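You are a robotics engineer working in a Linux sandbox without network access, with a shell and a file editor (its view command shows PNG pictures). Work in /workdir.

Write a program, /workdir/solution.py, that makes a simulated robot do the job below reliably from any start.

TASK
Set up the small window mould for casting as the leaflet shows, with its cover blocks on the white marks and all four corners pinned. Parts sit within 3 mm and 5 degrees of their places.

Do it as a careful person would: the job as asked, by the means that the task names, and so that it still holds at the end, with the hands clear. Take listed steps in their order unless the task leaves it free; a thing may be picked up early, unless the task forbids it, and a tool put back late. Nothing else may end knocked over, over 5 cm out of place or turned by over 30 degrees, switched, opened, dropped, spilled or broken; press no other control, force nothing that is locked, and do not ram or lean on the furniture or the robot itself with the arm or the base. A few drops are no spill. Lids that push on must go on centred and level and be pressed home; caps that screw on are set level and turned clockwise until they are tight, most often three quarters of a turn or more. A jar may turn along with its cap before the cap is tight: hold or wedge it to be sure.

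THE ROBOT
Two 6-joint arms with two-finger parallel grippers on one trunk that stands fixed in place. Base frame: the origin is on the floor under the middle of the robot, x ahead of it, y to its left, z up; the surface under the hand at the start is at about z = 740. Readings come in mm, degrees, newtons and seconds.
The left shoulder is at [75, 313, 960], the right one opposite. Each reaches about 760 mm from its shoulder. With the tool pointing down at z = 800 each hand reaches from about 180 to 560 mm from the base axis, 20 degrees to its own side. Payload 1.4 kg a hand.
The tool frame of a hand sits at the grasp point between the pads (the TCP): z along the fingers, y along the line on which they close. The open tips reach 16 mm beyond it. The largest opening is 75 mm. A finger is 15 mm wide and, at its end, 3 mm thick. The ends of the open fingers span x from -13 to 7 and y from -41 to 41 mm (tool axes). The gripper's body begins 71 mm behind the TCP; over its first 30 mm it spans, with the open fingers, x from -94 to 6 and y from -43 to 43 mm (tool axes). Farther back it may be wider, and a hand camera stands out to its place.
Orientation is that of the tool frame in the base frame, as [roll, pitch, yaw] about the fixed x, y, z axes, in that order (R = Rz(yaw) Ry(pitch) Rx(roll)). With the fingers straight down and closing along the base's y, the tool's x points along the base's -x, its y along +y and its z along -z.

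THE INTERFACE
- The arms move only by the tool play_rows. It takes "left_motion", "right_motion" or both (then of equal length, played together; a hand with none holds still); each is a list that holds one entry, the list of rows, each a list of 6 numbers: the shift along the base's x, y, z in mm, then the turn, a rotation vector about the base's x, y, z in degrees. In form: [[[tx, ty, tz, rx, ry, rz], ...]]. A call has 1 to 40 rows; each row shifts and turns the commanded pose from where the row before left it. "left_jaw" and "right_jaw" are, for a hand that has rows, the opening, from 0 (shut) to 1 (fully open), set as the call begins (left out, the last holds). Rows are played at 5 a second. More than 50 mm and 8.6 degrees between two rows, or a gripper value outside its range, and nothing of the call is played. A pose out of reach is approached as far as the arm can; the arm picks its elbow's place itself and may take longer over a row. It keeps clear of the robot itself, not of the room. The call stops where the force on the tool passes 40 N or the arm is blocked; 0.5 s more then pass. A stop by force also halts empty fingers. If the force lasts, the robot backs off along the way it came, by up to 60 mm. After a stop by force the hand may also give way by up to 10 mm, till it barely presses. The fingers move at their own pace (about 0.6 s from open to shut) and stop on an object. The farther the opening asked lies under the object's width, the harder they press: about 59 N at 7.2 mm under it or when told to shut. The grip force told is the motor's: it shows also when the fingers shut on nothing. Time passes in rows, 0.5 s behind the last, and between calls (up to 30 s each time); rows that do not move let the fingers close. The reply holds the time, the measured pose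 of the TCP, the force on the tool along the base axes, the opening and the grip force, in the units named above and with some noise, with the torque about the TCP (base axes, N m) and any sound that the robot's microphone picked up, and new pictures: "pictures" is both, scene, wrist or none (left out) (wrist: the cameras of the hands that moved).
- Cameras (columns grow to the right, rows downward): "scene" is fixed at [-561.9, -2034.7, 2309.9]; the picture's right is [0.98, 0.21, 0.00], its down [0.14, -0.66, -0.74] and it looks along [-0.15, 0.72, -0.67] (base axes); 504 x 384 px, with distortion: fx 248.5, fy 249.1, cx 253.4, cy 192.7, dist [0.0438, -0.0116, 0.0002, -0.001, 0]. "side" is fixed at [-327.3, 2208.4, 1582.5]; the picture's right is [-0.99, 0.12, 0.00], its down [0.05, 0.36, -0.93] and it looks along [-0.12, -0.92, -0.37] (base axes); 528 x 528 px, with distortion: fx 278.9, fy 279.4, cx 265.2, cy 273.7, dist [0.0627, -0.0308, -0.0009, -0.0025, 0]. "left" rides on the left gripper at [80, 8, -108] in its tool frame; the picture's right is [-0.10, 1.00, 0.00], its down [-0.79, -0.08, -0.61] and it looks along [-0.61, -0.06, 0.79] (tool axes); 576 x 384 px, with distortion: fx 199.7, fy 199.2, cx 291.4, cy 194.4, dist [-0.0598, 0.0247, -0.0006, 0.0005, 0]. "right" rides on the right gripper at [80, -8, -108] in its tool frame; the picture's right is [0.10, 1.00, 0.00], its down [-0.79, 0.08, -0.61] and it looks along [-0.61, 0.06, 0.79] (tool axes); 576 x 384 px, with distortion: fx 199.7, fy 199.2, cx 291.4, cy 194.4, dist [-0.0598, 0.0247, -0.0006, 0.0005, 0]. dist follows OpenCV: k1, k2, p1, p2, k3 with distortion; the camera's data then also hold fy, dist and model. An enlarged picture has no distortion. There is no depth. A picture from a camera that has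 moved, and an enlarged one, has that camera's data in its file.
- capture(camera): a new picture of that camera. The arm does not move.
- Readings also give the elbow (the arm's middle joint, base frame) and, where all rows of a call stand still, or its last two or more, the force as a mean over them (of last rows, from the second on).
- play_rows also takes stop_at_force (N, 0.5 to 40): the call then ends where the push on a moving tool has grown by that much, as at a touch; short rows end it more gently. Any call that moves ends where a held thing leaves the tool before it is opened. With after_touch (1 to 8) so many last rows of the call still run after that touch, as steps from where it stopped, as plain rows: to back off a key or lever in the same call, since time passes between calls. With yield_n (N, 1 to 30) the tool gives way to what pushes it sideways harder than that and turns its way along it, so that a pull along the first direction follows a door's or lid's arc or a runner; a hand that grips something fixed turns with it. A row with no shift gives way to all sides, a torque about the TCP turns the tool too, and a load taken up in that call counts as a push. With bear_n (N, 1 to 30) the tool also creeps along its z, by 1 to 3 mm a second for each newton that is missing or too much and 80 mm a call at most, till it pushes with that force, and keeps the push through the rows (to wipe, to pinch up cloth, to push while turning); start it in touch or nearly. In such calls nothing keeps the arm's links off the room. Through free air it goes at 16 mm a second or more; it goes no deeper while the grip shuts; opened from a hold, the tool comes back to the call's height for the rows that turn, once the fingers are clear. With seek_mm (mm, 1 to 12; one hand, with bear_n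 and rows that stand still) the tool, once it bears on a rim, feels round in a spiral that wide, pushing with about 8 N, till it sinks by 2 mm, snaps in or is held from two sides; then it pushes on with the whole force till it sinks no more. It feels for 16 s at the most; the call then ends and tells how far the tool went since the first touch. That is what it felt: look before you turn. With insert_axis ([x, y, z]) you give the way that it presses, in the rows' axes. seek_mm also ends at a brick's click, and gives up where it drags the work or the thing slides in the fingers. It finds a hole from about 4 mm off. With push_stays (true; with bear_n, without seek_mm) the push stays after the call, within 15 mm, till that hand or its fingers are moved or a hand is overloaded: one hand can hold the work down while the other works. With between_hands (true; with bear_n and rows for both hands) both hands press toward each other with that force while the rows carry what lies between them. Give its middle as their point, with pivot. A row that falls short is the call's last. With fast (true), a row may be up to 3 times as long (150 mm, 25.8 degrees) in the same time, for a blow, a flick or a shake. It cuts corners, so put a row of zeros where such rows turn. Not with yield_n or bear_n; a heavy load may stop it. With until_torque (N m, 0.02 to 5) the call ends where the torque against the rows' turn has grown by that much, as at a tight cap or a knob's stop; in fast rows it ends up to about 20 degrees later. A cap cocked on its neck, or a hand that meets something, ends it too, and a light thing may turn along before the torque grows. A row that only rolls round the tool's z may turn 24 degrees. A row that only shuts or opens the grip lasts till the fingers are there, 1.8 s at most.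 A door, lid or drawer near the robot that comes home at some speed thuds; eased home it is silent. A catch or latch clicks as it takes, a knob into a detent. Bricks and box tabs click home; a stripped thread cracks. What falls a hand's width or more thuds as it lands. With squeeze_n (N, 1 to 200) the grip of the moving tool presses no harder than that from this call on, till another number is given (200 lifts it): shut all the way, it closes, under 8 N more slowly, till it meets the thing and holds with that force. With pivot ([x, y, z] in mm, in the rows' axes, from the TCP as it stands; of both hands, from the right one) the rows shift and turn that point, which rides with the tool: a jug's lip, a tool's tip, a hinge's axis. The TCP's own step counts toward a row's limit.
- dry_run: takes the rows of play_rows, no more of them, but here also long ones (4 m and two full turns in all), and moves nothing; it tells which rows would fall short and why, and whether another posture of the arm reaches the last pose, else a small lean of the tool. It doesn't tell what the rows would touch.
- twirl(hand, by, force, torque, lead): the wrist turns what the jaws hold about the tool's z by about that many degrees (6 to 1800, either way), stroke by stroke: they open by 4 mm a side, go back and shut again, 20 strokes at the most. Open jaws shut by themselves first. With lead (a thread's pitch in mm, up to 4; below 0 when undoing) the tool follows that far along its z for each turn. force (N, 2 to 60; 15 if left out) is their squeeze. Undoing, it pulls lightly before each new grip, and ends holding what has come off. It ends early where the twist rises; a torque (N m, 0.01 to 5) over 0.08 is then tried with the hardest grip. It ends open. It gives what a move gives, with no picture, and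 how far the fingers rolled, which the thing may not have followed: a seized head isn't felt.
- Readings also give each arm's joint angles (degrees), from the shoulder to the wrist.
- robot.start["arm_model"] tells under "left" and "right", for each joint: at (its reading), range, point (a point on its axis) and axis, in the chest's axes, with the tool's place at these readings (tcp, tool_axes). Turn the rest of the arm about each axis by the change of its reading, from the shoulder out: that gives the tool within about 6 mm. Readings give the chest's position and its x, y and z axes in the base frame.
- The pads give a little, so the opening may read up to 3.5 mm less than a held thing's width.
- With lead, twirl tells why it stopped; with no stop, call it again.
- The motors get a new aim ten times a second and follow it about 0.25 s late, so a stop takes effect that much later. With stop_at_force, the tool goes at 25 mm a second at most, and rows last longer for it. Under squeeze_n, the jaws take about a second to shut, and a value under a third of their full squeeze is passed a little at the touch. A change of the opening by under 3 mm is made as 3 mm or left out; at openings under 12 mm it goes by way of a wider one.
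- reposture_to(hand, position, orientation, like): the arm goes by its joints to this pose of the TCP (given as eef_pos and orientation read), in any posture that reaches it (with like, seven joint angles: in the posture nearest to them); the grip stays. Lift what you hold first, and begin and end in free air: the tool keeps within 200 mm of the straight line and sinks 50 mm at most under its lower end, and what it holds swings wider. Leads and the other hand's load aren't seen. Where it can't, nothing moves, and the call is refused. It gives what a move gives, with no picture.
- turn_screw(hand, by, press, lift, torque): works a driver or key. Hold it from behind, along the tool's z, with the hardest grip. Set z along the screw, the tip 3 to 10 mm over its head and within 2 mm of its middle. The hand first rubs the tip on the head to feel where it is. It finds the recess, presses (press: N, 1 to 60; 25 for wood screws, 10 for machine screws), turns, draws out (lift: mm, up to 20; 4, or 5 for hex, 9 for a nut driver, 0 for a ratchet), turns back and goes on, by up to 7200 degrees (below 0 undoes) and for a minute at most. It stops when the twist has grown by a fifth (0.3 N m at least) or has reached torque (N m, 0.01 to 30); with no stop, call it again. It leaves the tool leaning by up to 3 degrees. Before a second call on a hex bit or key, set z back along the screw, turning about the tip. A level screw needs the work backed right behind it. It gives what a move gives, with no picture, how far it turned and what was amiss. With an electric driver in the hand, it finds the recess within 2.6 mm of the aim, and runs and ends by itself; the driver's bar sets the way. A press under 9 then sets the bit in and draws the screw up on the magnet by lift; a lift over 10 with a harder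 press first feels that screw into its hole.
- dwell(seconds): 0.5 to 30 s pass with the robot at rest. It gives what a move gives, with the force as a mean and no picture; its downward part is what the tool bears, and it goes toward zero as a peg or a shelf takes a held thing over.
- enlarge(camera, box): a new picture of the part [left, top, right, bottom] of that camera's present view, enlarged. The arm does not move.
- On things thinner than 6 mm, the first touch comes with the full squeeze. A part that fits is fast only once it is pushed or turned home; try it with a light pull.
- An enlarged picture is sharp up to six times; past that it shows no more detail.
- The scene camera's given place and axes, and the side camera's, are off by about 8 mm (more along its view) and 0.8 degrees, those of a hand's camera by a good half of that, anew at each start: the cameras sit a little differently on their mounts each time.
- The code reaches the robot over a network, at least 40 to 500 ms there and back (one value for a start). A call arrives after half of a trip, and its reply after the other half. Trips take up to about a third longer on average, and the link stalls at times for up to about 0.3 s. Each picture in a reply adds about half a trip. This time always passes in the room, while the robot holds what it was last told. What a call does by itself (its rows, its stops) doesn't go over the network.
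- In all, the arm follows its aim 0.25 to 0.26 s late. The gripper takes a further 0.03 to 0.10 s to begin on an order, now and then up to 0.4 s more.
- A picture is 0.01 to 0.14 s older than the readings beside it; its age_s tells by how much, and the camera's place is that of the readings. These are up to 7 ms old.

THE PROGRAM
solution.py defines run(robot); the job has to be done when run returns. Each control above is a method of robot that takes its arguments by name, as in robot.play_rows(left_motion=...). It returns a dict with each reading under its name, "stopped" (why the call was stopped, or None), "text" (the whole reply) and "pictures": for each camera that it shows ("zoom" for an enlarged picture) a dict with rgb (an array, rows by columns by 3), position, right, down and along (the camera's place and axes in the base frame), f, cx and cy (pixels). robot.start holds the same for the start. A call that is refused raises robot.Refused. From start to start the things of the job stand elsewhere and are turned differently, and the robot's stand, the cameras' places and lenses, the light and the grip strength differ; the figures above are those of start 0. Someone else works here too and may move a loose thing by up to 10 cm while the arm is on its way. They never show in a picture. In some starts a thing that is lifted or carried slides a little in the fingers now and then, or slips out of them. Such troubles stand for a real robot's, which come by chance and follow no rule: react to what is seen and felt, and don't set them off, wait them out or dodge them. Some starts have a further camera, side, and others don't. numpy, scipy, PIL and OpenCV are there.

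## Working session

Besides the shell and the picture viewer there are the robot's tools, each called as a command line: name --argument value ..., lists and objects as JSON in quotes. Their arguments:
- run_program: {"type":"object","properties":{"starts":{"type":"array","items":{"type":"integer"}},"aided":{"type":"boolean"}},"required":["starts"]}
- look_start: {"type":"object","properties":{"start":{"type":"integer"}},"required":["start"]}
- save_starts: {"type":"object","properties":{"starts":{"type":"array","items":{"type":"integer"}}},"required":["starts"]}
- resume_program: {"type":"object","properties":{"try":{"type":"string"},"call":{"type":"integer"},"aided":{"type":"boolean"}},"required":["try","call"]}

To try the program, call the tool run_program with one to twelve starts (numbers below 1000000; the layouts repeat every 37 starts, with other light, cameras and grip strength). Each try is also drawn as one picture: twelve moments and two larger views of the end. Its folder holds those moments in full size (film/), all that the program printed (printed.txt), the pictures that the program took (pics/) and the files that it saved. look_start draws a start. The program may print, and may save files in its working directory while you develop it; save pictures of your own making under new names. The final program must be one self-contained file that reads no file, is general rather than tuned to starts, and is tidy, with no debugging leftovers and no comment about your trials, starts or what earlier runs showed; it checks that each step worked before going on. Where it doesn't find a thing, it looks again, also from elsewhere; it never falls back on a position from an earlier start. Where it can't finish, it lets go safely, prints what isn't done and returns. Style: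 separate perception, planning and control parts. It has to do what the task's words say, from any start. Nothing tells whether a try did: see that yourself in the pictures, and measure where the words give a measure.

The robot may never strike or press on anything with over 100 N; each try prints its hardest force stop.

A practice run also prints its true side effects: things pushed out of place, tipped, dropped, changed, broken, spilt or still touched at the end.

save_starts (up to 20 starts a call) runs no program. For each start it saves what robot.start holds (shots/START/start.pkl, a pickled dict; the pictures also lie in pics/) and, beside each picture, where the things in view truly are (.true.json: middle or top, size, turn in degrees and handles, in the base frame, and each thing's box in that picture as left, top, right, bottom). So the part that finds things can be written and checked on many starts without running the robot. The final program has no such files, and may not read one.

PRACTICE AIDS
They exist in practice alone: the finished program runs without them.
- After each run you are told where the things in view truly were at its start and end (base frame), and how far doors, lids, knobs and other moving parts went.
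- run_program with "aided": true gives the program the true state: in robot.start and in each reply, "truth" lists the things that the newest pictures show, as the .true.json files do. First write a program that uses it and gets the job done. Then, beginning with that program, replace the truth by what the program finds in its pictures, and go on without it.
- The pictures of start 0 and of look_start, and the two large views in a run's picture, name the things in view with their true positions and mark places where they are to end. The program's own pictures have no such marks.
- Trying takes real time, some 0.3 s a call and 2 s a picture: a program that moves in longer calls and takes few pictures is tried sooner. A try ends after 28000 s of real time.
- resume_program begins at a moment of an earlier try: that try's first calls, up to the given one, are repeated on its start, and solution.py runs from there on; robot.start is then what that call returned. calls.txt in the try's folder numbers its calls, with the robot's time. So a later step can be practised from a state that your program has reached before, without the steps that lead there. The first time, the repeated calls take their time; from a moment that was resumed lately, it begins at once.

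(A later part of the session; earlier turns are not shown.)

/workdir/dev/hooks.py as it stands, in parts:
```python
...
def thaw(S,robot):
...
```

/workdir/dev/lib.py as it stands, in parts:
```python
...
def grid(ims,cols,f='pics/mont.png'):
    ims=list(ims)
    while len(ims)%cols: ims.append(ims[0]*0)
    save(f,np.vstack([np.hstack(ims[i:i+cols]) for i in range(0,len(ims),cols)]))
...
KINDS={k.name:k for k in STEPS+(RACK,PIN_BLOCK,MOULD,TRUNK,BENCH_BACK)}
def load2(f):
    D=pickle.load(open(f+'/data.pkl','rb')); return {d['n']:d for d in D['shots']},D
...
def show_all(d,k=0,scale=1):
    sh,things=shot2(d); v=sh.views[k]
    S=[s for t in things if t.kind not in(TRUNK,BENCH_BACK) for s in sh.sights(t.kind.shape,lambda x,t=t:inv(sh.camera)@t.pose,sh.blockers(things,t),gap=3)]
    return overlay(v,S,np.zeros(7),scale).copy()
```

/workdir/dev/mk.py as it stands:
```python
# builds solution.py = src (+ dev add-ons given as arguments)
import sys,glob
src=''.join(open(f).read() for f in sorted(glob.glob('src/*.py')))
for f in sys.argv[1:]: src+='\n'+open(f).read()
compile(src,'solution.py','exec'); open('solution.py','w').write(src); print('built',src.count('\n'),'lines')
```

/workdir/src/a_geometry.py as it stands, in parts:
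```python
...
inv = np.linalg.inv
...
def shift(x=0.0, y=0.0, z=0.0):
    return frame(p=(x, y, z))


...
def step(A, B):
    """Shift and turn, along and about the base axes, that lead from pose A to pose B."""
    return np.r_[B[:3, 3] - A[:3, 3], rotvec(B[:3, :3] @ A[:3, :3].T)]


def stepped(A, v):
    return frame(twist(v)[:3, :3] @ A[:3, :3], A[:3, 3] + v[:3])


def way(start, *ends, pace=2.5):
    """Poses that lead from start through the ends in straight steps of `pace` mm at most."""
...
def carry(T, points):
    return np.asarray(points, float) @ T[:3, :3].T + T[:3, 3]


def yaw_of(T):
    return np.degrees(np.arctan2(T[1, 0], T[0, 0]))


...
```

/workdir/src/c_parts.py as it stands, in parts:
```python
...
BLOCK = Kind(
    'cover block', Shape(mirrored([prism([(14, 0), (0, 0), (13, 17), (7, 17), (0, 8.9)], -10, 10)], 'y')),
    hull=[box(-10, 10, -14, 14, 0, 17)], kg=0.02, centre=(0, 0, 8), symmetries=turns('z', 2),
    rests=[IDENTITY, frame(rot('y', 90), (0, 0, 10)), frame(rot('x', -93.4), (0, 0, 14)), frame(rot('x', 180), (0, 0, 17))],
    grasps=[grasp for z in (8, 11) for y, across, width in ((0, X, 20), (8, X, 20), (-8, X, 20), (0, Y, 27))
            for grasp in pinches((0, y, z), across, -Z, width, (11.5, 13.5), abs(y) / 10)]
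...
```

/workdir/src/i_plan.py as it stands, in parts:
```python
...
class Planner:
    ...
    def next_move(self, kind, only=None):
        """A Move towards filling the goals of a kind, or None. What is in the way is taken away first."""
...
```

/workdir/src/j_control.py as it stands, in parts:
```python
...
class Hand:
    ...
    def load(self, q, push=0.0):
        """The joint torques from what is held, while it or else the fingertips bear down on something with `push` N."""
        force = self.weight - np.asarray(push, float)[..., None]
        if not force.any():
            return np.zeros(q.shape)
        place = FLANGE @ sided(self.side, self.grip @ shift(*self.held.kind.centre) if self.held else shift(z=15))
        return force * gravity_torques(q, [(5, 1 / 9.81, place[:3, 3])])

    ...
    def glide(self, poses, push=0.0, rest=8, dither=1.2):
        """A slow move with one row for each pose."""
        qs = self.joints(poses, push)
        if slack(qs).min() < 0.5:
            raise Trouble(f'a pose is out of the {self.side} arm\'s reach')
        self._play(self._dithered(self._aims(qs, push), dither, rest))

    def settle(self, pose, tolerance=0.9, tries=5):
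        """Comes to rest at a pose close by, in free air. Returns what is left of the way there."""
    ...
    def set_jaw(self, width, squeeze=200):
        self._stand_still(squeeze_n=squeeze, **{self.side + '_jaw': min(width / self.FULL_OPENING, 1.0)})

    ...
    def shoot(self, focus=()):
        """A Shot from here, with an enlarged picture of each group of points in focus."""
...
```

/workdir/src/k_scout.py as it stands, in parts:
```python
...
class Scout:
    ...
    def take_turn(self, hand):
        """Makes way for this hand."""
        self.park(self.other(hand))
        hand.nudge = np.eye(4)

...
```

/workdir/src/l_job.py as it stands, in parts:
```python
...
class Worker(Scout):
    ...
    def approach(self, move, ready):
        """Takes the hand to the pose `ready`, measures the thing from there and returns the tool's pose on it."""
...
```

```bash
cd /workdir && export OMP_NUM_THREADS=1 && cat > dev/xres.py <<'E'
def experiment(robot):
    S=pickle.load(open('/workdir/runs/033_start5/state0225.pkl','rb')); robot.n=S['n']; J=thaw(S,robot)
    move=J.planner.next_move(BLOCK); hand=move.hand; J.take_turn(hand)
    def tell(tag):
        hand.shoot([carry(move.thing.pose,BLOCK.outline)])
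        T=[t for t in robot.truth if t['name']=='cover block']
        print(tag,robot.n,'tip',carry(hand.tool,(0,0,16)),'force',robot.last.get(hand.side+'_wrist_force'),[(carry(WORLD[0],t['centre']),t['yaw'],t['tilt']) for t in T if carry(WORLD[0],t['centre'])[0]>250])
    hand.set_jaw(0,squeeze=10)
    for push in (3,9):
        tool=J.approach(move,shift(z=20)@move.start@move.grasp.tool); print(tool)
        end=move.end@inv(move.start)@tool
        hand.settle(shift(z=8)@tool,tolerance=1.2,tries=3); tell('above')
        hand.glide(way(shift(z=8)@tool,tool),rest=4); tell('down')
        hand.glide(np.array([tool]*6),np.linspace(0,push,6),rest=4); tell('press')
        mid=stepped(tool,step(tool,end)*0.2)
        hand.glide(way(tool,mid),push,rest=4); tell('along')
        hand.glide(way(mid,shift(z=25)@mid),rest=4); tell('up')
E
python dev/mk.py dev/hooks.py dev/xres.py; ls runs/033_start5/*.pkl | head -20
```

```text
built 2356 lines
runs/033_start5/data.pkl
runs/033_start5/last.pkl
runs/033_start5/state0075.pkl
runs/033_start5/state0100.pkl
runs/033_start5/state0125.pkl
runs/033_start5/state0150.pkl
runs/033_start5/state0175.pkl
runs/033_start5/state0201.pkl
runs/033_start5/state0225.pkl
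runs/033_start5/state0237.pkl
runs/033_start5/state0257.pkl
runs/033_start5/state0275.pkl
runs/033_start5/state0293.pkl
runs/033_start5/state0311.pkl
runs/033_start5/state0331.pkl
runs/033_start5/state0351.pkl
runs/033_start5/state0371.pkl
runs/033_start5/state0387.pkl
runs/033_start5/state0399.pkl
```

resume_program --try "033_start5" --call 225 --aided true

```text
start 5: the program ran to its end; ended at 823 s after 36 calls; force stops 0; side effects: vm block2 is still touched; picture: runs/034_start5/film.png
truly, at the start (base frame, mm): cover block middle [576.0, -174.0, 748.0], turned -133.0 degrees; cover block middle [773.0, -132.0, 748.0], turned -149.0 degrees; cover block middle [520.0, -175.0, 748.0], turned 90.0 degrees; cover block middle [573.0, -77.0, 748.0], turned 122.0 degrees; short grille bar middle [364.0, -125.0, 762.0], turned -6.0 degrees; short grille bar middle [359.0, -162.0, 762.0], turned -6.0 degrees; short grille bar middle [355.0, -200.0, 762.0], turned -6.0 degrees; short grille bar middle [351.0, -238.0, 762.0], turned -6.0 degrees; ribbed rod middle [346.0, -276.0, 759.0], turned -6.0 degrees; ribbed rod middle [342.0, -314.0, 759.0], turned -6.0 degrees; core frame middle [638.0, 94.0, 749.0], turned -84.0 degrees; long mould wall middle [487.0, 460.0, 765.0], turned 5.0 degrees; long mould wall middle [395.0, 519.0, 765.0], turned 0.0 degrees; short mould wall middle [375.0, 327.0, 767.0], turned 0.0 degrees; short mould wall middle [376.0, 396.0, 767.0], turned -1.0 degrees; corner pin middle [361.0, 598.0, 749.0], turned 165.0 degrees
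truly, at the end (base frame, mm): cover block middle [287.0, 1.0, 753.0], turned -90.0 degrees; cover block middle [774.0, -131.0, 748.0], turned -149.0 degrees; cover block middle [471.0, 201.0, 753.0], turned 90.0 degrees; cover block middle [288.0, 199.0, 753.0], turned 90.0 degrees; short grille bar middle [364.0, -125.0, 762.0], turned -6.0 degrees; short grille bar middle [359.0, -162.0, 762.0], turned -6.0 degrees; short grille bar middle [355.0, -200.0, 762.0], turned -6.0 degrees; short grille bar middle [351.0, -238.0, 762.0], turned -6.0 degrees; ribbed rod middle [346.0, -276.0, 759.0], turned -6.0 degrees; ribbed rod middle [342.0, -314.0, 759.0], turned -6.0 degrees; core frame middle [638.0, 94.0, 749.0], turned -84.0 degrees; long mould wall middle [487.0, 460.0, 765.0], turned 5.0 degrees; long mould wall middle [395.0, 519.0, 765.0], turned 0.0 degrees; short mould wall middle [375.0, 327.0, 767.0], turned 0.0 degrees; short mould wall middle [376.0, 396.0, 767.0], turned -1.0 degrees; corner pin middle [361.0, 598.0, 749.0], turned 165.0 degrees
EXC Trouble('the right arm stopped: stopped in row 15 (right hand): the arm was blocked (hand on something outside); the commanded pose is now the measured one') ['run:2331', 'experiment:2353', 'glide:1684', '_play:1646']
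calls 261 t 823.2 cpu 1 placed 3
wall {'play_rows': 23, 'nplay_rows': 18, 'play_rowsP': 7, 'nplay_rowsP': 9, 'enlarge': 4, 'nenlarge': 9}
```

```bash
cd /workdir && cut -c1-260 runs/034_start5/log.txt; ls runs/034_start5/pics | tail -22; cat dev/mont.py | head -20
```

```text
    settle 229 x1 [ 0.3  1.3  1.1 -0.1 -0.2 -0. ]
    look 231 r free
      measure n35 sup1.00 sc16 d[ 1.  -2.6 -0.  -0.  -0.  -0.1] sig[1.4 1.9 0.3] cam[0.1 0.6 0.8] err[ 1.4 -2.   0.5] yaw1 tilt0
[[   0.4   -0.4    0.8  384.8]
 [  -0.9   -0.2    0.4 -239.7]
 [   0.    -0.9   -0.5   21.9]
 [   0.     0.     0.     1. ]]
    settle 234 x3 [-0.   1.5 -0.8 -0.1  0.1 -0. ]
above 236 tip [ 397.7 -235.4   23.2] force None [(array([ 393., -232.,    3.]), -149.0, 0)]
down 239 tip [ 400.2 -233.3   15.7] force None [(array([ 393., -232.,    3.]), -149.0, 0)]
press 242 tip [ 395.6 -235.5    8.9] force None [(array([ 394., -232.,    3.]), -149.0, 0)]
along 245 tip [ 372.9 -237.8   -6.4] force None [(array([ 393., -231.,    3.]), -149.0, 0)]
up 248 tip [ 381.4 -233.7   41. ] force None [(array([ 393., -231.,    3.]), -149.0, 0)]
    settle 250 x1 [ 3.4 -0.2  4.1  0.1 -0.5  0.1]
    look 252 r free
      measure n28 sup1.00 sc12 d[-0.9 -0.  -0.  -0.   0.  -0.6] sig[1.4 1.9 0.3] cam[ 0.2 -0.   0.3] err[ 0.5 -3.   0.5] yaw0 tilt0
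[[   0.4   -0.4    0.8  383.8]
 [  -0.9   -0.2    0.4 -239.7]
 [   0.    -0.9   -0.5   21.9]
 [   0.     0.     0.     1. ]]
    settle 255 x3 [-1.  -1.7 -1.3 -0.   0.   0.1]
above 257 tip [ 397.8 -232.6   23.6] force None [(array([ 393., -231.,    3.]), -149.0, 0)]
down 260 tip [ 394.3 -235.    10.5] force None [(array([ 393., -231.,    3.]), -149.0, 0)]
STOP 261 stopped in row 15 (right hand): the arm was blocked (hand on something outside); the commanded pose is now the measured one
EXC Trouble('the right arm stopped: stopped in row 15 (right hand): the arm was blocked (hand on something outside); the commanded pose is now the measured one') ['run:2331', 'experiment:2353', 'glide:1684', '_play:1646']
calls 261 t 823.2 cpu 1 placed 3
wall {'play_rows': 23, 'nplay_rows': 18, 'play_rowsP': 7, 'nplay_rowsP': 9, 'enlarge': 4, 'nenlarge': 9}
288_zoom.json
288_zoom.png
290_right.json
290_right.png
291_zoom.json
291_zoom.png
293_right.json
293_right.png
294_zoom.json
294_zoom.png
298_right.json
298_right.png
299_zoom.json
299_zoom.png
303_right.json
303_right.png
304_zoom.json
304_zoom.png
306_right.json
306_right.png
307_zoom.json
307_zoom.png
import sys,cv2,numpy as np,glob
# usage: mont.py rundir cols n1 n2 ...
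d=sys.argv[1]; cols=int(sys.argv[2]); ims=[]
for n in sys.argv[3:]:
    f=[x for x in glob.glob(f'{d}/pics/{int(n):03d}_*.png')]
    if not f: continue
    im=cv2.imread(f[0]); im=cv2.resize(im,(576,384)) if im.shape[:2]!=(384,576) else im
    cv2.putText(im,n,(3,15),0,.5,(0,255,255),1); ims.append(im)
while len(ims)%cols: ims.append(ims[0]*0)
cv2.imwrite('pics/mont.png',np.vstack([np.hstack(ims[i:i+cols]) for i in range(0,len(ims),cols)]))
```

```bash
cd /workdir && ls runs/034_start5/pics | grep png | tr '\n' ' '; python dev/mont.py runs/034_start5 3 282 285 288 291 281 287
```

```text
270_zoom.png 275_right.png 276_zoom.png 281_right.png 282_zoom.png 284_right.png 285_zoom.png 287_right.png 288_zoom.png 290_right.png 291_zoom.png 293_right.png 294_zoom.png 298_right.png 299_zoom.png 303_right.png 304_zoom.png 306_right.png 307_zoom.png 
```

View /workdir/pics/mont.png

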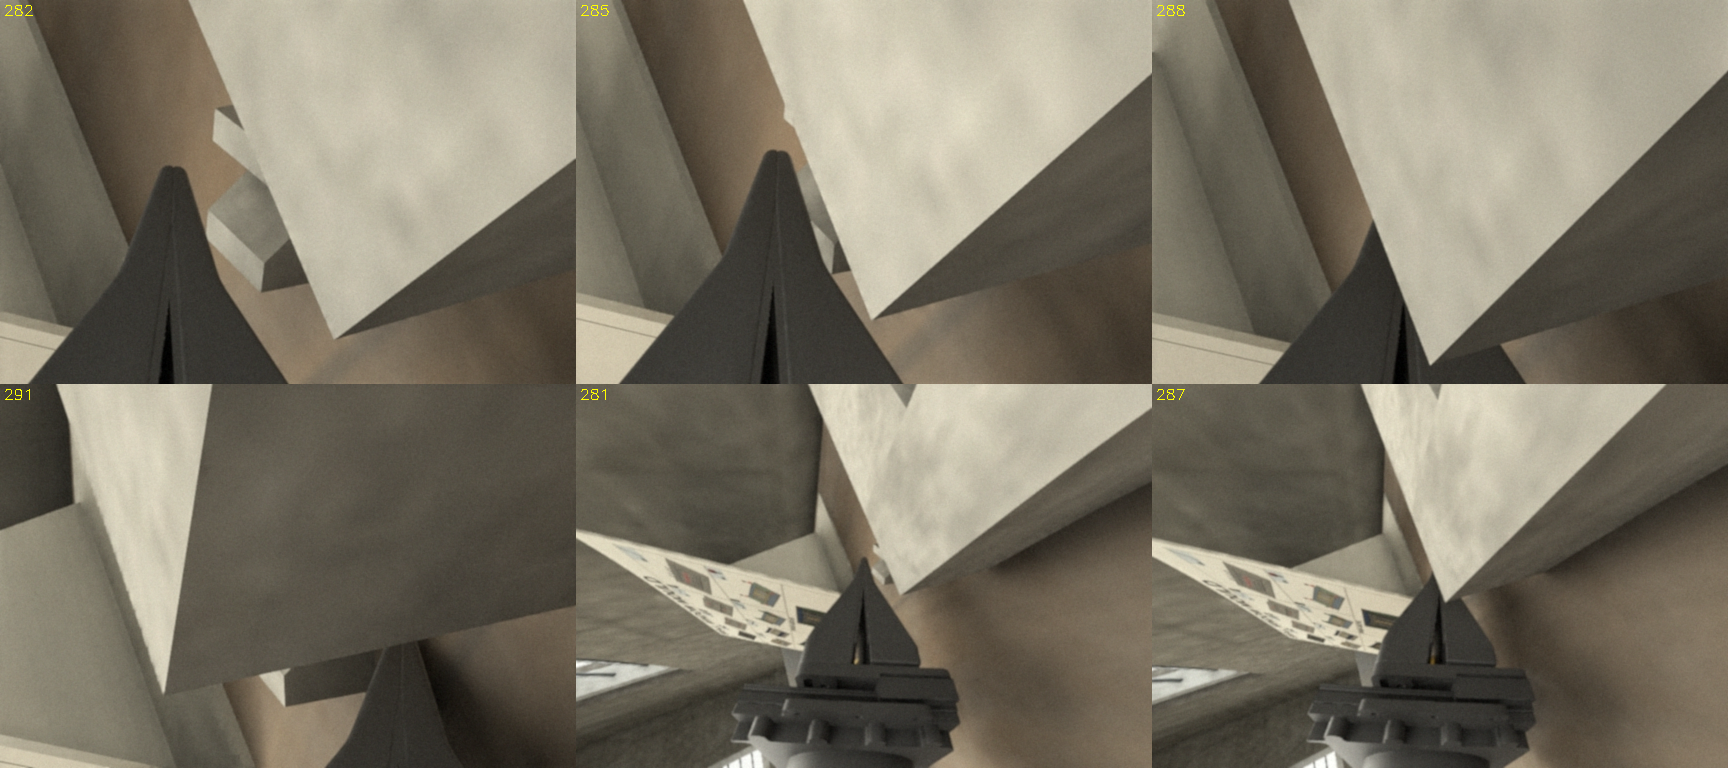

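```bash
cd /workdir && grep -n "MOVE 655" -A 26 runs/033_start12/log.txt | cut -d- -f2- | cut -c1-200; grep -n "MOVE 824" -A 30 runs/033_start12/log.txt | cut -d- -f2-| cut -c1-200; cat dev/v3.py; sed -n 1,200p dev/lib.py
```

```text
> [-128.  164.] lean40 goal grip[-4.7  0.  19.7] askew0
    settle 659 x1 [ 0.5 -1.1 -2.2 -0.1 -0.  -0.1]
    look 661 r fix[ 0.   0.8 -3.   0.1 -0.2  0. ]
      measure n135 sup0.95 sc54 d[ 1.  -1.4 -0.1  0.  -0.   0.3] sig[0.1 1.4 0.3] cam[0. 0. 0.] err[-0.2 -1.9  0.3] yaw-89 tilt91
    settle 662 x1 [-0.8  0.8 -1.3  0.   0.3  0. ]
  picked 665 opening 16.2
    settle 668 x1 [-1.  -0.9  0.5 -0.1  0.3  0.1]
    look 670 r fix[-1.2 -0.4  0.   0.1  0.  -0.3]
      measure n82 sup0.90 sc29 d[-1.6  1.3  0.1 -0.2  0.1  0. ] sig[0.1 0.2 1.3] cam[-0. -0. -0.] err[  20.8 -342.4   83.2] yaw-35 tilt91
    look 673 l fix[-0.5 -0.8 -0.2  0.1  0.1 -0.1]
      measure n140 sup0.91 sc52 d[-0.1 -0.1  1.  -0.  -0.5 -0.1] sig[0.2 0.5 0.4] cam[ 0. -0. -0.] err[-384.3   45.5   84.2] yaw28 tilt91
    settle 675 x1 [-0.2  0.7 -0.5  0.1 -0.1 -0.1]
  lower 678 False [-6.1  5.6 21.6  2.6  3.5 -0.5]
    settle 680 x1 [ 0.9 -0.3 -0.3 -0.1 -0.1 -0. ]
    look 682 r fix[ 0.5  0.1 -0.9  0.1  0.1  0.1]
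      measure n69 sup0.97 sc28 d[-2.1  2.7 -5.1  4.   4.   0.1] sig[0.3 0.3 2.1] cam[0. 0. 0.] err[-385.9   48.    80. ] yaw28 tilt91
    look 685 l fix[-0.1  0.1  1.   0.2  0.1 -0.2]
      measure n155 sup0.41 sc6 d[ 0.8 -0.1  2.1  0.7 -1.5  0.3] sig[0.2 0.8 0.7] cam[-0. -0. -0.] err[-6.9  5.  -3.9] yaw48 tilt18
    settle 688 x2 [-0.3 -0.8  0.  -0.1 -0.1  0. ]
  lower 691 True [ 0.1  0.7 -0.6 -0.3 -0.2  0. ]
    look 695 r fix[ 0.4 -1.3  0.5 -0.1 -0.1 -0.1]
      measure n96 sup0.58 sc15 d[ 0.4  2.  -0.1 -0.  -0.1 -0.3] sig[0.2 0.2 1.4] cam[ 0. -0.  0.] err[-13.4   7.8 -15.8] yaw-86 tilt91
    look 698 r fix[ 0.7 -0.1  0.6  0.2  0.1 -0.2]
      measure n136 sup0.41 sc6 d[-0.6  0.3 -3.1 -0.4  0.8 -0.5] sig[0.1 0.1 0.2] cam[ 0.1  0.1 -0. ] err[  21.8 -342.    39.1] yaw-36 tilt91
a corner pin is not where it was
STATE 698 cpu 180
    look 701 l fix[-0.3  0.1  0.3 -0.   0.  -0.3]
> [-128.  164.] lean52 goal grip[-5.6  0.  18.7] askew0
    settle 828 x1 [ 0.4 -0.8 -3.  -0.   0.1  0.2]
    look 830 l fix[-0.7  1.7  0.1  0.3  0.   0.1]
      measure n190 sup0.83 sc61 d[ 0.5 -0.3  0.  -0.4  0.1  0.3] sig[0.2 0.6 0.3] cam[-0. -0. -0.] err[ 0.3 -0.4  0.6] yaw89 tilt91
    settle 832 x2 [-1.6  0.3 -2.8  0.1  0.1  0. ]
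  picked 835 opening 16.2
    settle 839 x2 [ 0.   1.8 -4.6  1.2 -0.4 -0.4]
    look 841 l fix[-0.5 -0.5 -0.8  0.3  0.2 -0.1]
      measure n88 sup0.90 sc31 d[ 1.1  1.4 -0.3  0.7 -0.4  0. ] sig[0.2 0.4 1.3] cam[ 0. -0. -0.] err[-0.3  0.2 -0.4] yaw-63 tilt1
    look 844 r fix[ 0.  -0.1  0.9  0.  -0.2 -0.2]
      measure n145 sup0.97 sc61 d[-0.5 -0.2 -0.7 -0.2  0.2  0. ] sig[0.1 0.4 0.4] cam[ 0. -0.  0.] err[-254.8  326.    46.9] yaw67 tilt0
    settle 848 x3 [ 0.7  1.6 -3.7  0.8 -1.  -0.4]
  lower 851 False [-0.6 -6.7 22.7 -4.7  4.5  2.9]
    settle 854 x2 [ 0.4 -2.6  4.6 -1.3  0.6  0.5]
    look 856 l fix[ 0.1  0.3  0.2 -0.1  0.1  0. ]
      measure n75 sup0.93 sc29 d[ 0.1 -0.5 -0.3 -3.1  2.   0. ] sig[0.3 0.6 2. ] cam[0. 0. 0.] err[-255.4  330.6   36.4] yaw65 tilt0
    look 859 r fix[-0.5 -0.   0.4  0.  -0.  -0.1]
      measure n134 sup0.92 sc49 d[-0.3  0.3  0.8 -3.2  2.4  0.8] sig[0.2 0.7 0.7] cam[-0. -0.  0.] err[-0.1  0.4 -0.8] yaw-62 tilt7
    settle 862 x2 [ 0.1 -0.3  1.  -0.4  0.   0.1]
  lower 865 True [-0.4  0.2 -0.8  0.5  0.3 -0.1]
    look 869 l fix[-0.1 -0.2  0.1 -0.  -0.   0.1]
      measure n111 sup0.95 sc41 d[-0.4  0.1 -0.1  0.2  0.1 -0.2] sig[0.2 0.4 1.4] cam[0. 0. 0.] err[-0.2  1.   0.2] yaw-61 tilt0
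    look 873 l fix[ 0.3 -0.5 -0.2 -0.1 -0.3  0.2]
      measure n85 sup0.92 sc30 d[-0.1 -0.2 -0.5 -0.1  0.  -0.3] sig[0.1 0.1 0.3] cam[-0. -0.  0.] err[-255.2  327.8   -0.2] yaw65 tilt0
  CHECK 873 off [-0.7  0.8 -0.6] [1.1 0.1]
STATE 873 cpu 215
    look 876 r free
    look 878 r fix[-0.1  0.8  0.6 -0.  -0.1  0.1]
    look 880 r free
    look 882 r free
    look 884 r fix[-0.1 -0.5  0.3 -0.2  0.1  0.2]
import sys; sys.path.insert(0,'dev')
from lib import *
ims=[]; W=int(os.environ.get('W',432))
for a in sys.argv[1:]:
    if a.startswith('runs/'): S,D=load2(a)
    else:
        n,_,k=a.partition(':'); L=show_measure(S[int(n)]); L=[L[int(c)] for c in k] if k else L
        ims+=[cv2.resize(i,(W,W*2//3),interpolation=cv2.INTER_AREA) for i in L]
grid(ims,int(os.environ.get('C',3)))
import glob,os,pickle,json,time,sys
_root=os.path.dirname(os.path.dirname(os.path.abspath(__file__)))
for _f in sorted(glob.glob(_root+'/src/*.py')): exec(compile(open(_f).read(),_f,'exec'))
np.set_printoptions(precision=2,suppress=True,linewidth=170)
def loadpic(f):
    d=json.load(open(f.replace('.png','.json')))
    for k in ('position','right','down','along'): d[k]=np.array(d[k])
    d['rgb']=cv2.imread(f)[:,:,::-1].copy()
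    return d
def given(p):
    U,_,V=np.linalg.svd(np.c_[p['right'],p['down'],p['along']]); return frame(U@V,p['position'])
def save(f,rgb): cv2.imwrite(f,np.ascontiguousarray(rgb[:,:,::-1]))
def overlay(view,sights,x,k=1,w=None):
    im=cv2.resize(view.rgb,None,fx=k,fy=k,interpolation=cv2.INTER_CUBIC); n=0
    for s in sights:
        if s.view is not view: continue
        if not s.choose(x): continue
        s.slopes(x,np.eye(7))
        st,ex=s.scan(4); good=(st*np.exp(-.5*(ex/.7)**2)).max(1)>.3
        for u,g in zip(s.pixels,good):
            a,b=np.rint((u+.5)*k-.5).astype(int); im[b:b+(2 if k>1 else 1),a:a+(2 if k>1 else 1)]=(0,255,0) if g else (255,0,0)
    return im
def grid(ims,cols,f='pics/mont.png'):
    ims=list(ims)
    while len(ims)%cols: ims.append(ims[0]*0)
    save(f,np.vstack([np.hstack(ims[i:i+cols]) for i in range(0,len(ims),cols)]))
def fit_geometry(builder,P,fixed,obs,widths=(2.5,2,1.5,1,1,.8),prior=1.5,blockers=lambda o:[],verbose=True):
    """obs: list of dict(views=[View], rel=pose in camera)."""
    P=dict(P); names=[k for k in P if k not in fixed]
    for width in widths:
        B=Shape(*builder(P)); V0=B.corners; dV=[]
        for k in names:
            Q=dict(P);Q[k]+=.01; dV.append((corners_of(*builder(Q))-V0)/.01)
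        dV=np.array(dV); dP=dV[:,B.ends[:,0]]*(1-B.fraction)[None,:,None]+dV[:,B.ends[:,1]]*B.fraction[None,:,None]
        H=np.eye(len(names))/prior**2; g=np.zeros(len(names)); keep=[]; sup=[]; rs=[]
        for o in obs:
            Js=[];Ks=[];ws=[];ms=[]
            for v in o['views']:
                s=Sight(v,B,lambda x:o['rel']@twist(x),blockers(o))
                if not s.choose(np.zeros(6)): continue
                J=np.stack([s.offsets(.001*c)/.001 for c in np.eye(6)],1)
                K=np.stack([((v.project(carry(o['rel'],B.points[s.index]+.01*d[s.index]))-s.pixels)*s.normal).sum(1)/.01 for d in dP],1)
                st,ex=s.scan(int(3*width)+2); w=st*np.exp(-.5*(ex/width)**2); k=w.argmax(1); r=np.arange(len(k))
                Js.append(J);Ks.append(K);ws.append(w[r,k]);ms.append(np.clip(ex[r,k],-20,20))
            if not Js: continue
            J,K,w,m=np.vstack(Js),np.vstack(Ks),np.hstack(ws),np.hstack(ms)
            A=inv(J.T@(J*w[:,None])+np.eye(6)*.1); Bm=J.T@(K*w[:,None]); b=J.T@(w*m)
            H+=K.T@(K*w[:,None])-Bm.T@A@Bm; g+=K.T@(w*m)-Bm.T@A@b; keep.append((o,A,Bm,b)); sup.append(np.mean(w>.3)); rs.append(np.sqrt((w*m*m).sum()/w.sum()))
        d=np.linalg.solve(H,g)*1.3
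        for k,x in zip(names,d): P[k]+=x
        for o,A,Bm,b in keep: o['rel']=o['rel']@twist(A@(b*1.3-Bm@d))
        if verbose: print('w',width,'sup',np.mean(sup).round(3),'rms',np.mean(rs).round(3),'maxstep',np.abs(d).max().round(2))
    sg=np.sqrt(np.diag(inv(H)))
    print(', '.join(f'{k}={P[k]:.2f}'+(f'(±{s:.2f})' if s>.1 else '') for k,s in zip(names,sg)))
    return P
def survey(s):
    D=pickle.load(open(f'runs/010_start{s}/data.pkl','rb'))
    for d in D:
        for p in d['pics']: p['rgb']=cv2.imdecode(p['rgb'],1)
    return D
SURVEYED=[0,1,3,5,8,10,12,15,16,20,30,34]
def loadrun(f):
    D=pickle.load(open(f,'rb'))
    for d in D:
        for p in d['pics']: p['rgb']=cv2.imdecode(p['rgb'],1)
    return D

def corners_of(S,O=(),bores=()): return np.vstack(list(S)+list(O)+[ring(x,y,z,r) for _,x,y,*e,r in bores for z in e])
def loaddata(f):
    D=pickle.load(open(f+'/data.pkl','rb'))
    for d in D['shots']:
        for p in d['pics']: p['rgb']=cv2.imdecode(p['rgb'],1)
    return D
def reshot(d,camera=None):
    return Shot(d['pics'],d.get('camera',d['camera0']) if camera is None else camera,d.get('cov',d['cov0']),d['seat'],d['opening'])
def triangulate(rays):
    A=sum(np.eye(3)-np.outer(d,d) for o,d in rays); b=sum((np.eye(3)-np.outer(d,d))@o for o,d in rays); return np.linalg.solve(A,b)
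def truth_of(D):
    out={}
    for d in D['shots']:
        for t in d['truth'] or []: out[t['name'],tuple(np.round(t['centre'][:2]))]=t
    return list(out.values())
NAMES={'cover block':BLOCK,'ribbed rod':ROD,'short grille bar':BAR,'core frame':FRAME,'long mould wall':LONG_WALL,'short mould wall':SHORT_WALL,'corner pin':PIN,'bar rest':RACK,'pin block':PIN_BLOCK}
def models_of(D):
    out={}
    for h,m in D['models'].items(): out[h]=ArmModel(h,np.eye(4)); out[h].__dict__.update(m)
    return out
def true_things(D):
    T=truth_of(D); b=[t for t in T if t['name']=='mould pallet']; out=[]
    if b: W=inv(flat(*b[0]['centre'][:2],745,b[0]['yaw']+90))
    else:
        p=np.mean([inv(m.stand)[:2,3] for m in models_of(D).values()],0); W=inv(flat(*(np.round((p-(20,0))/50)*50+(30,0)),745))
    for t in T:
        k=NAMES.get(t['name'])
        if k is None: continue
        x,y,z=t['centre']; a=t['yaw']
        if k is PIN: P=flat(x,y,z,a+270)@frame(rot('y',90))@shift(0,0,-23) if t['tilt']>45 else flat(x,y,z-23,a)
        elif k in(ROD,BAR): P=flat(x,y,z,a)
        elif k is RACK: P=flat(x,y,740,a+90)
        else: P=flat(x,y,740,a)@shift(0,{LONG_WALL:-13.5,SHORT_WALL:-13}.get(k,0),0)
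        out.append(Thing(k,W@P))
    return W,out
RUNS={0:'runs/022_start0',**{s:f'runs/023_start{s}' for s in range(2,13)}}
def shots_of(D):
    Ms=models_of(D); out=[]
    for d in D['shots']:
        sh=reshot(d,d['camera'] if d.get('fixed') else Ms[d['side']].camera(d['q'])); sh.n=d['n']; sh.side=d['side']
        if not d.get('fixed'): sh.cov=Ms[d['side']].camera_spread(d['q'])
        out.append(sh)
    return out

KINDS={k.name:k for k in STEPS+(RACK,PIN_BLOCK,MOULD,TRUNK,BENCH_BACK)}
def load2(f):
    D=pickle.load(open(f+'/data.pkl','rb')); return {d['n']:d for d in D['shots']},D
def shot2(d):
    pics=[dict(p,rgb=cv2.imdecode(p['rgb'],1)[:,:,::-1]) for p in d['pics']]
    sh=Shot(pics,d.get('camera',d['camera0']),d.get('cov',d['cov0']),d['seat'],d['opening']); sh.n=d['n']
    if 'hands' in d: sh.hands=[(s,p,m) for s,(p,m) in zip([PALM,FINGERS[1],FINGERS[-1]]*2,d['hands'])]
    things=[Thing(KINDS[n],P) for n,P,g in d['things']]
    for t,(n,P,g) in zip(things,d['things']): t.goal=P if g else None
    return sh,things
def show_measure(d,k=-1,which='after'):
    sh,things=shot2(d); ims=[]
    if not d['measures']: return [v.rgb for v in sh.views]
    m=d['measures'][k]; t=things[m['index']]; t.pose=m[which]; sh.camera=m['camera2' if which=='after' else 'camera']
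    S=sh.sights(t.kind.shape,lambda x:inv(sh.camera)@t.pose,sh.blockers(things,t),gap=3)
    for v in sh.views:
        im=overlay(v,S,np.zeros(7)).copy(); im=cv2.resize(im,(576,384)); cv2.putText(im,str(d['n']),(5,20),0,.7,(255,255,0),2); ims.append(im)
    return ims
def show_all(d,k=0,scale=1):
    sh,things=shot2(d); v=sh.views[k]
    S=[s for t in things if t.kind not in(TRUNK,BENCH_BACK) for s in sh.sights(t.kind.shape,lambda x,t=t:inv(sh.camera)@t.pose,sh.blockers(things,t),gap=3)]
    return overlay(v,S,np.zeros(7),scale).copy()
```

```bash
cd /workdir && export OMP_NUM_THREADS=1 && W=480 C=3 python dev/v3.py runs/033_start12 670:1 673:1 682:1 685:1 841:1 844:1
```

```text
(no output)
```

View /workdir/pics/mont.png

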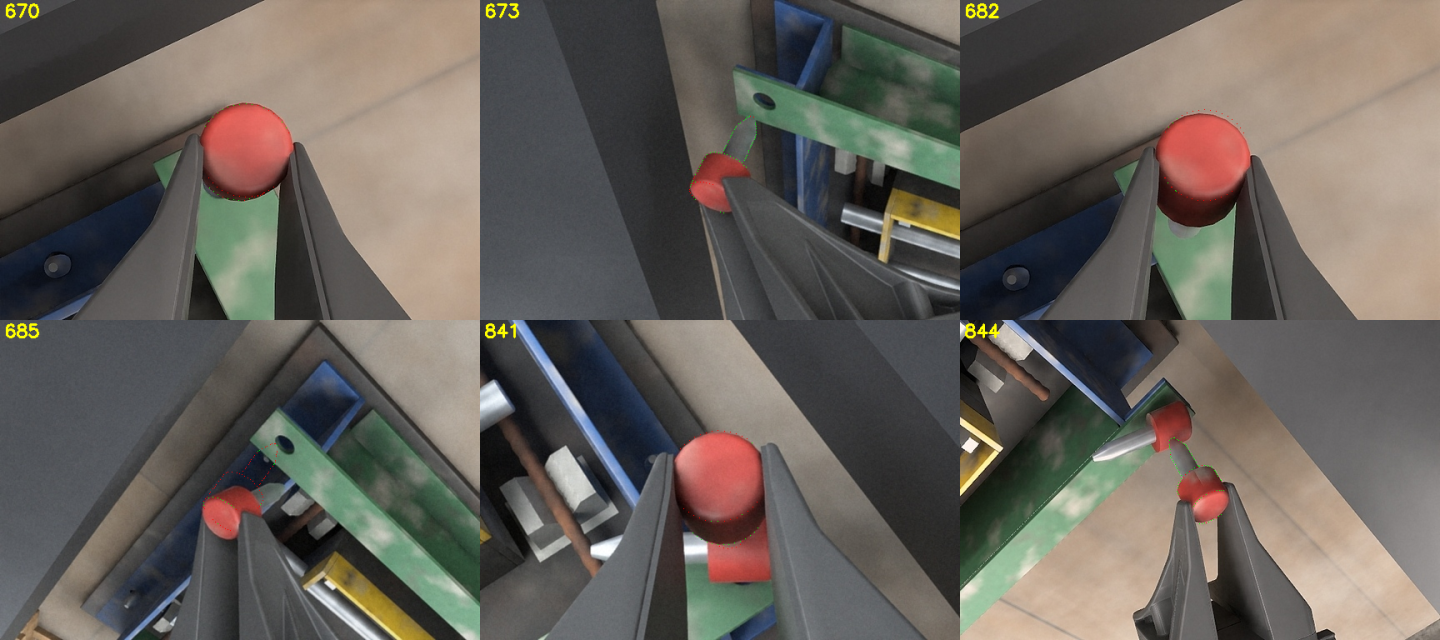

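```bash
cd /workdir && export OMP_NUM_THREADS=1 && cat > dev/v4.py <<'E'
import sys; sys.path.insert(0,'dev')
from lib import *
S,D=load2(sys.argv[1]); ims=[]
for a in sys.argv[2:]:
    n,_,k=a.partition(':'); d=S[int(n)]
    if d['measures']: m=d['measures'][-1]; d=dict(d,camera=m['camera2']); d['things']=[(a,m['after'] if i==m['index'] else b,c) for i,(a,b,c) in enumerate(d['things'])]
    ims.append(cv2.resize(show_all(d,int(k or 0),2),(768,512),interpolation=cv2.INTER_AREA))
    if os.environ.get('T'):
        for t in d['truth'] or []:
            if os.environ['T'] in t['name']: print(n,t['name'],carry(D['world'],t['centre']),t['yaw'],t['tilt'])
        for nm,P,g in d['things']:
            if os.environ['T'] in nm: k=KINDS[nm]; print('   est',nm,carry(P,(k.shape.corners.min(0)+k.shape.corners.max(0))/2),round(yaw_of(P),1))
grid(ims,2)
E
T=wall python dev/v4.py runs/033_start12 673:1 685:1 | head -9
```

```text
673 long mould wall [-127.    0.   25.] 90.0 0
673 long mould wall [126.   1.  25.] -90.0 0
673 short mould wall [  -1. -163.   27.] -180.0 0
673 short mould wall [  0. 165.  27.] 0.0 0
   est long wall [-126.67    0.07   25.17] 90.1
   est long wall [125.78   0.46  25.14] -90.1
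   est short wall [  -0.93 -162.55   26.54] -180.0
   est short wall [ -0.3  164.11  26.22] 0.1
685 long mould wall [-127.    0.   25.] 90.0 0
```

View /workdir/pics/mont.png

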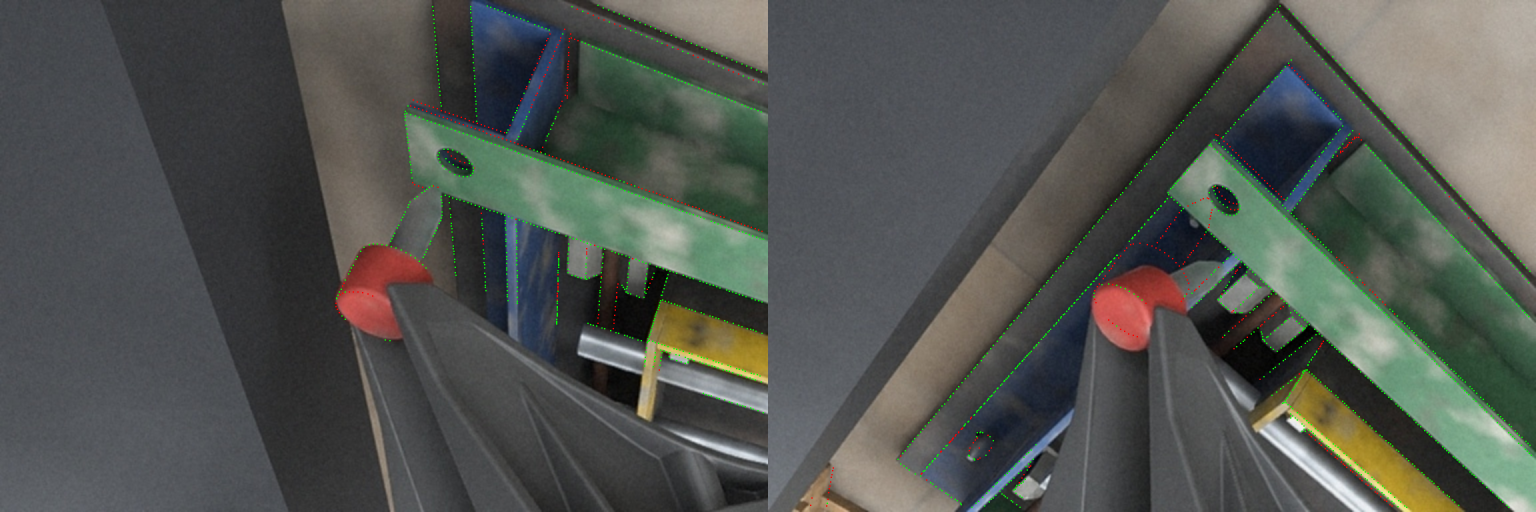

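```bash
cd /workdir && for f in runs/0[23]*/log.txt; do awk -v f=$f '/^MOVE/{m=$0} /STOP.*left the tool/{print f, substr(m,1,90), "|", $2,$6}' $f; done | sed 's/runs.//; s/.log.txt//; s/  */ /g'; echo; for f in runs/0[23]*/log.txt; do awk -v f=$f '/^MOVE/{m=$0} /^  lower/{if(m~/corner pin/ && m~/goal/) print f, $0}' $f; done | sed 's/runs.//; s/.log.txt//; s/  */ /g' | head -30; cat src/e_edges.py | sed -n 60,190p
```

```text
028_start17 MOVE 483 ribbed rod right risk5.5 [-89. 13.] lean15 -> [-92. 0.] lean15 goal grip[-0.5 | 493 13
032_start0 MOVE 223 short wall left risk3.7 [-10. 293.] lean18 -> [ -0. -158.] lean18 goal grip[-7.8 | 232 5
032_start0 MOVE 825 corner pin left risk6.2 [312. 169.] lean38 -> [-128. 164.] lean52 goal grip[-5.6 | 839 2
032_start4 MOVE 142 long wall left risk3.2 [ 44. 439.] lean6 -> [-118. 0.] lean6 goal grip[ 1.8 -4 | 152 6
032_start4 MOVE 178 long wall left risk3.4 [ 34. 427.] lean18 -> [-183. 166.] lean18 stage grip[ 6.3 | 186 9
033_start3 MOVE 384 core frame left risk8.6 [262. 45.] lean42 -> [0. 0.] lean42 goal grip[-30.5 0. | 394 6
033_start3 MOVE 726 corner pin right risk5.1 [ 127. -160.] lean23 -> [ 128. -164.] lean24 goal grip[ | 734 1
033_start3 MOVE 753 corner pin left risk9.6 [152. 280.] lean40 -> [128. 164.] lean62 goal grip[ 5.2 | 762 4

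032_start0 lower 329 True [-0.3 1. 0.3 0.5 0.3 -0.1]
032_start0 lower 360 False [ 4.5 4. 27.4 2.2 -1.7 0.1]
032_start0 lower 373 True [-0.7 0.1 -1.3 -0.1 -0.1 -0.2]
032_start0 lower 405 True [-0.2 0.3 -0.6 -0.3 0. 0. ]
032_start0 lower 438 True [ 0.4 0.1 1.3 -0.2 -0.1 0.2]
032_start0 lower 469 True [ 0.7 -0.1 -1.9 -0.1 -0.1 0.1]
032_start0 lower 499 True [ 0. 0. -2.2 -0.1 -0.2 -0.1]
032_start0 lower 525 True [-0. -1.1 -3.8 -0.4 0.2 -0.2]
032_start0 lower 557 True [ 0.8 -1. -1.4 -0. 0.2 -0. ]
032_start0 lower 588 True [ 0.3 0.8 -1.9 0.3 -0.1 -0.1]
032_start0 lower 617 True [ 0.4 0.3 1.8 0.1 -0.1 0.2]
032_start0 lower 649 True [ 0.4 0.3 -1.5 0.2 -0.1 -0. ]
032_start0 lower 675 True [-0.6 -2.1 -2.7 -0.3 0.4 -0.1]
032_start0 lower 704 True [ 0.4 -0.3 -1.2 0. -0.1 -0.1]
032_start0 lower 732 True [ 0.1 -1.6 -1.3 0.2 -0.1 -0. ]
032_start0 lower 760 True [ 0.4 -0.1 -1.7 0.2 -0.4 0. ]
032_start0 lower 817 True [-0.4 1.1 0.5 0.2 0. 0.1]
032_start6 lower 313 True [-1.3 0.2 0.7 -0. 0.5 0.2]
032_start6 lower 344 True [-0.2 0.2 -1.3 0.1 0.1 -0.1]
032_start6 lower 421 True [-0.7 -0.1 0.9 0.1 0.1 0.1]
032_start9 lower 353 True [ 1.3 -0.4 0.8 -0.1 -0.3 -0.1]
032_start9 lower 383 True [ 0.2 -0.2 -0.6 -0.2 -0.2 0.1]
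032_start9 lower 407 True [ 2.2 1.5 -2.1 0.1 -0.3 -0.1]
033_start12 lower 678 False [-6.1 5.6 21.6 2.6 3.5 -0.5]
033_start12 lower 691 True [ 0.1 0.7 -0.6 -0.3 -0.2 0. ]
033_start12 lower 736 True [-0. 0.4 -0.4 0.2 0.1 -0. ]
033_start12 lower 793 True [ 0. 0.5 -1.1 0.2 -0.1 0. ]
033_start12 lower 851 False [-0.6 -6.7 22.7 -4.7 4.5 2.9]
033_start12 lower 865 True [-0.4 0.2 -0.8 0.5 0.3 -0.1]
033_start12 lower 950 True [ 0.1 0.2 0.6 -0.3 -0.1 0. ]
    pose(x) is the shape's pose in the camera's frame for the unknowns x, the last of which is its swell;
    blockers are (shape, pose in the camera's frame, margin) of whatever may hide it.
    """

    def __init__(self, view, shape, pose, blockers=(), gap=3.0):
        self.view, self.shape, self.pose, self.gap = view, shape, pose, gap
        middle = carry(pose(np.zeros(7)), shape.middle)
        self.blockers = [(other, inv(place), margin) for other, place, margin in blockers
                         if may_hide(carry(place, other.middle), other.radius, middle, shape.radius + 25)]

    def choose(self, x):
        """Picks the edge points that are in sight, a few pixels apart."""
        shape, view, T = self.shape, self.view, self.pose(x)
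        eye = inv(T)[:3, 3]
        to_eye = eye - shape.points
        front1, front2 = (to_eye * shape.face1).sum(1) > 0, (to_eye * shape.face2).sum(1) > 0
        index = np.flatnonzero(shape.drawn | np.where(shape.smooth, front1 != front2, front1 | front2))
        points = carry(T, shape.points[index])
        along = view.project(points + 0.1 * shape.tangents[index] @ T[:3, :3].T) - view.project(points)
        keep = view.shows(points) & (shape.lot[index] < 10 * norm(along, axis=1) * shape.length[index] / self.gap)
        keep[keep] = ~shape.hides(eye, shape.points[index[keep]])
        for other, back, margin in self.blockers:
            if keep.any():
                keep[keep] = ~other.hides(back[:3, 3], carry(back, points[keep]), margin)
        self.index, self.along = index[keep], unit(along[keep])
        self.normal = self.along[:, ::-1] * (1, -1)
        return len(self.index)

    def slopes(self, x, steps):
        """Puts the chosen points where the unknowns x have them. Returns the pixels that each step moves them across their edges."""
        points, outward = self.shape.points[self.index], self.shape.outward[self.index]
        pixels = self.view.project(np.array([carry(self.pose(y), points + y[-1] * outward) for y in (x, *(x + 0.01 * steps))]))
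        self.pixels = pixels[0]
        return ((pixels[1:] - self.pixels) * self.normal).sum(2).T / 0.01

    def scan(self, reach):
        """Sharp edges within reach pixels to either side of each point: strength and exact offset."""
        s = np.arange(-reach - 3, reach + 4, dtype=float)
        line = self.pixels[:, None] + s[None, :, None] * self.normal[:, None]
        profile = sum(self.view.colours(line + k * self.along[:, None]) for k in (-2, -1, 0, 1, 2)) / 5
        slope = norm(profile[:, 2:] - profile[:, :-2], axis=2) / 2
        left, middle, right = slope[:, 1:-3], slope[:, 2:-2], slope[:, 3:-1]
        sharp = middle - 0.7 * np.minimum(slope[:, :-4], slope[:, 4:]) - 0.8
        inside = ((line[:, 3:-3] > 1) & (line[:, 3:-3] < (self.view.width - 2, self.view.height - 2))).all(2)
        peak = (middle > left) & (middle >= right) & (sharp > 0) & inside
        strength = np.where(peak, sharp ** 2 / (sharp ** 2 + 9), 0)
        exact = s[3:-3] + 0.5 * (left - right) / np.minimum(left - 2 * middle + right, -1e-6)
        return strength, np.where(peak, exact, 1e3)


class Fit:
    """The unknowns that lay the shapes' edges on the pictures' edges, under a Gaussian prior.

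    support is the share of the edge points that were found. score tells rival poses apart; in it
    the edges along a slender thing count little, since they fit wherever it lies along them.
    """

    EDGE_NOISE = 0.9
    INDEPENDENT_POINTS = 150

    def __init__(self, sights, cov, search=True):
        self.root = block_diag(np.linalg.cholesky(cov), 1.0)
        self.sights, self.count, self.support, self.score = sights, 0, 0.0, 0.0
        self.z, self.data = np.zeros(7), np.zeros((7, 7))
        if search and self._linearise():
            self._search()
        if self._linearise():
            self._refine(1.6)
            self._linearise(choose=False)
            self._refine(0.8)
        self.x = (self.root @ self.z)[:6]
        self.cov = (self.root @ inv(self.data + np.eye(7)) @ self.root.T)[:6, :6]
        self.information = inv(self.cov) - inv(cov)

    def _linearise(self, choose=True):
        x = self.root @ self.z
        if choose:
            self.seen = [sight for sight in self.sights if sight.choose(x)]
        if self.seen:
            self.jacobian = np.vstack([sight.slopes(x, self.root.T) for sight in self.seen])
        return bool(self.seen)

    def _scan(self, reach):
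        found = [sight.scan(reach) for sight in self.seen]
        return np.vstack([f[0] for f in found]), np.vstack([f[1] for f in found])

    def _search(self):
        """Annealed random search over the prior, on the edge profiles."""
        spread = np.percentile(norm(self.jacobian, axis=1), 85)
        reach = int(np.clip(3 * spread + 2, 4, 40))
        strength = self._scan(reach)[0]
        rng = np.random.default_rng(0)
        rows = rng.permutation(len(strength))[:300]
        strength, J = strength[rows], self.jacobian[rows].astype(np.float32)
        starts = np.arange(len(J), dtype=np.int32) * (2 * reach + 3)
        metric = J.T @ J / len(J)
        best, radius = np.zeros((1, 7)), 3 * spread + 1
        blur = max(spread / 3, 0.9)
        while True:
            taps = np.arange(-int(3 * blur), int(3 * blur) + 1)
            near = ndimage.grey_dilation(np.log(strength + 1e-3), structure=-0.5 * (taps[None] / blur) ** 2)
            table = np.pad(np.exp(near), ((0, 0), (1, 1))).astype(np.float32)
            scatter = np.linalg.cholesky(inv(np.eye(7) + metric / radius ** 2))
            trials = best[rng.integers(len(best), size=1500)] + rng.normal(size=(1500, 7)) @ scatter.T
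            trials = np.vstack([best, trials])
            column = np.clip(trials.astype(np.float32) @ J.T + (reach + 1.5), 0, 2 * reach + 2).astype(np.int32)
            score = table.take(column + starts).mean(1) - 0.002 * (trials ** 2).sum(1)
            best = trials[np.argsort(-score)[:40]]
            if radius < 0.5:
                break
            radius, blur = min(radius / 2, blur), max(blur / 1.7, 0.9)
        self.z = best[0]

    def _refine(self, width):
        strength, exact = self._scan(4)
        J, rows, moved = self.jacobian, np.arange(len(exact)), np.zeros(7)
        roughness = J[:, -1] ** 2
        for share in (1.5, 1.2, 1, 1, 1, 1):
            miss = exact - (J @ moved)[:, None]
            weight = strength * np.exp(-0.5 * miss ** 2 / ((share * width) ** 2 + roughness[:, None] / 2))
            pick = weight.argmax(1)
            weight, miss = weight[rows, pick], np.clip(miss[rows, pick], -9, 9)
            trust = weight / (self.EDGE_NOISE ** 2 + roughness) / max(weight.sum() / self.INDEPENDENT_POINTS, 1)
            self.data = J.T @ (J * trust[:, None])
            moved = moved + np.linalg.solve(self.data + np.eye(7), J.T @ (trust * miss) - self.z - moved)
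        self.z = self.z + moved
        lengthwise = np.concatenate([sight.shape.lengthwise[sight.index] for sight in self.seen])
        self.count, self.support = len(weight), np.mean(weight > 0.3)
        self.score = np.where(lengthwise, 0.1 * np.minimum(weight - 0.3, 0), np.minimum(weight, 0.7) - 0.25).sum()
```

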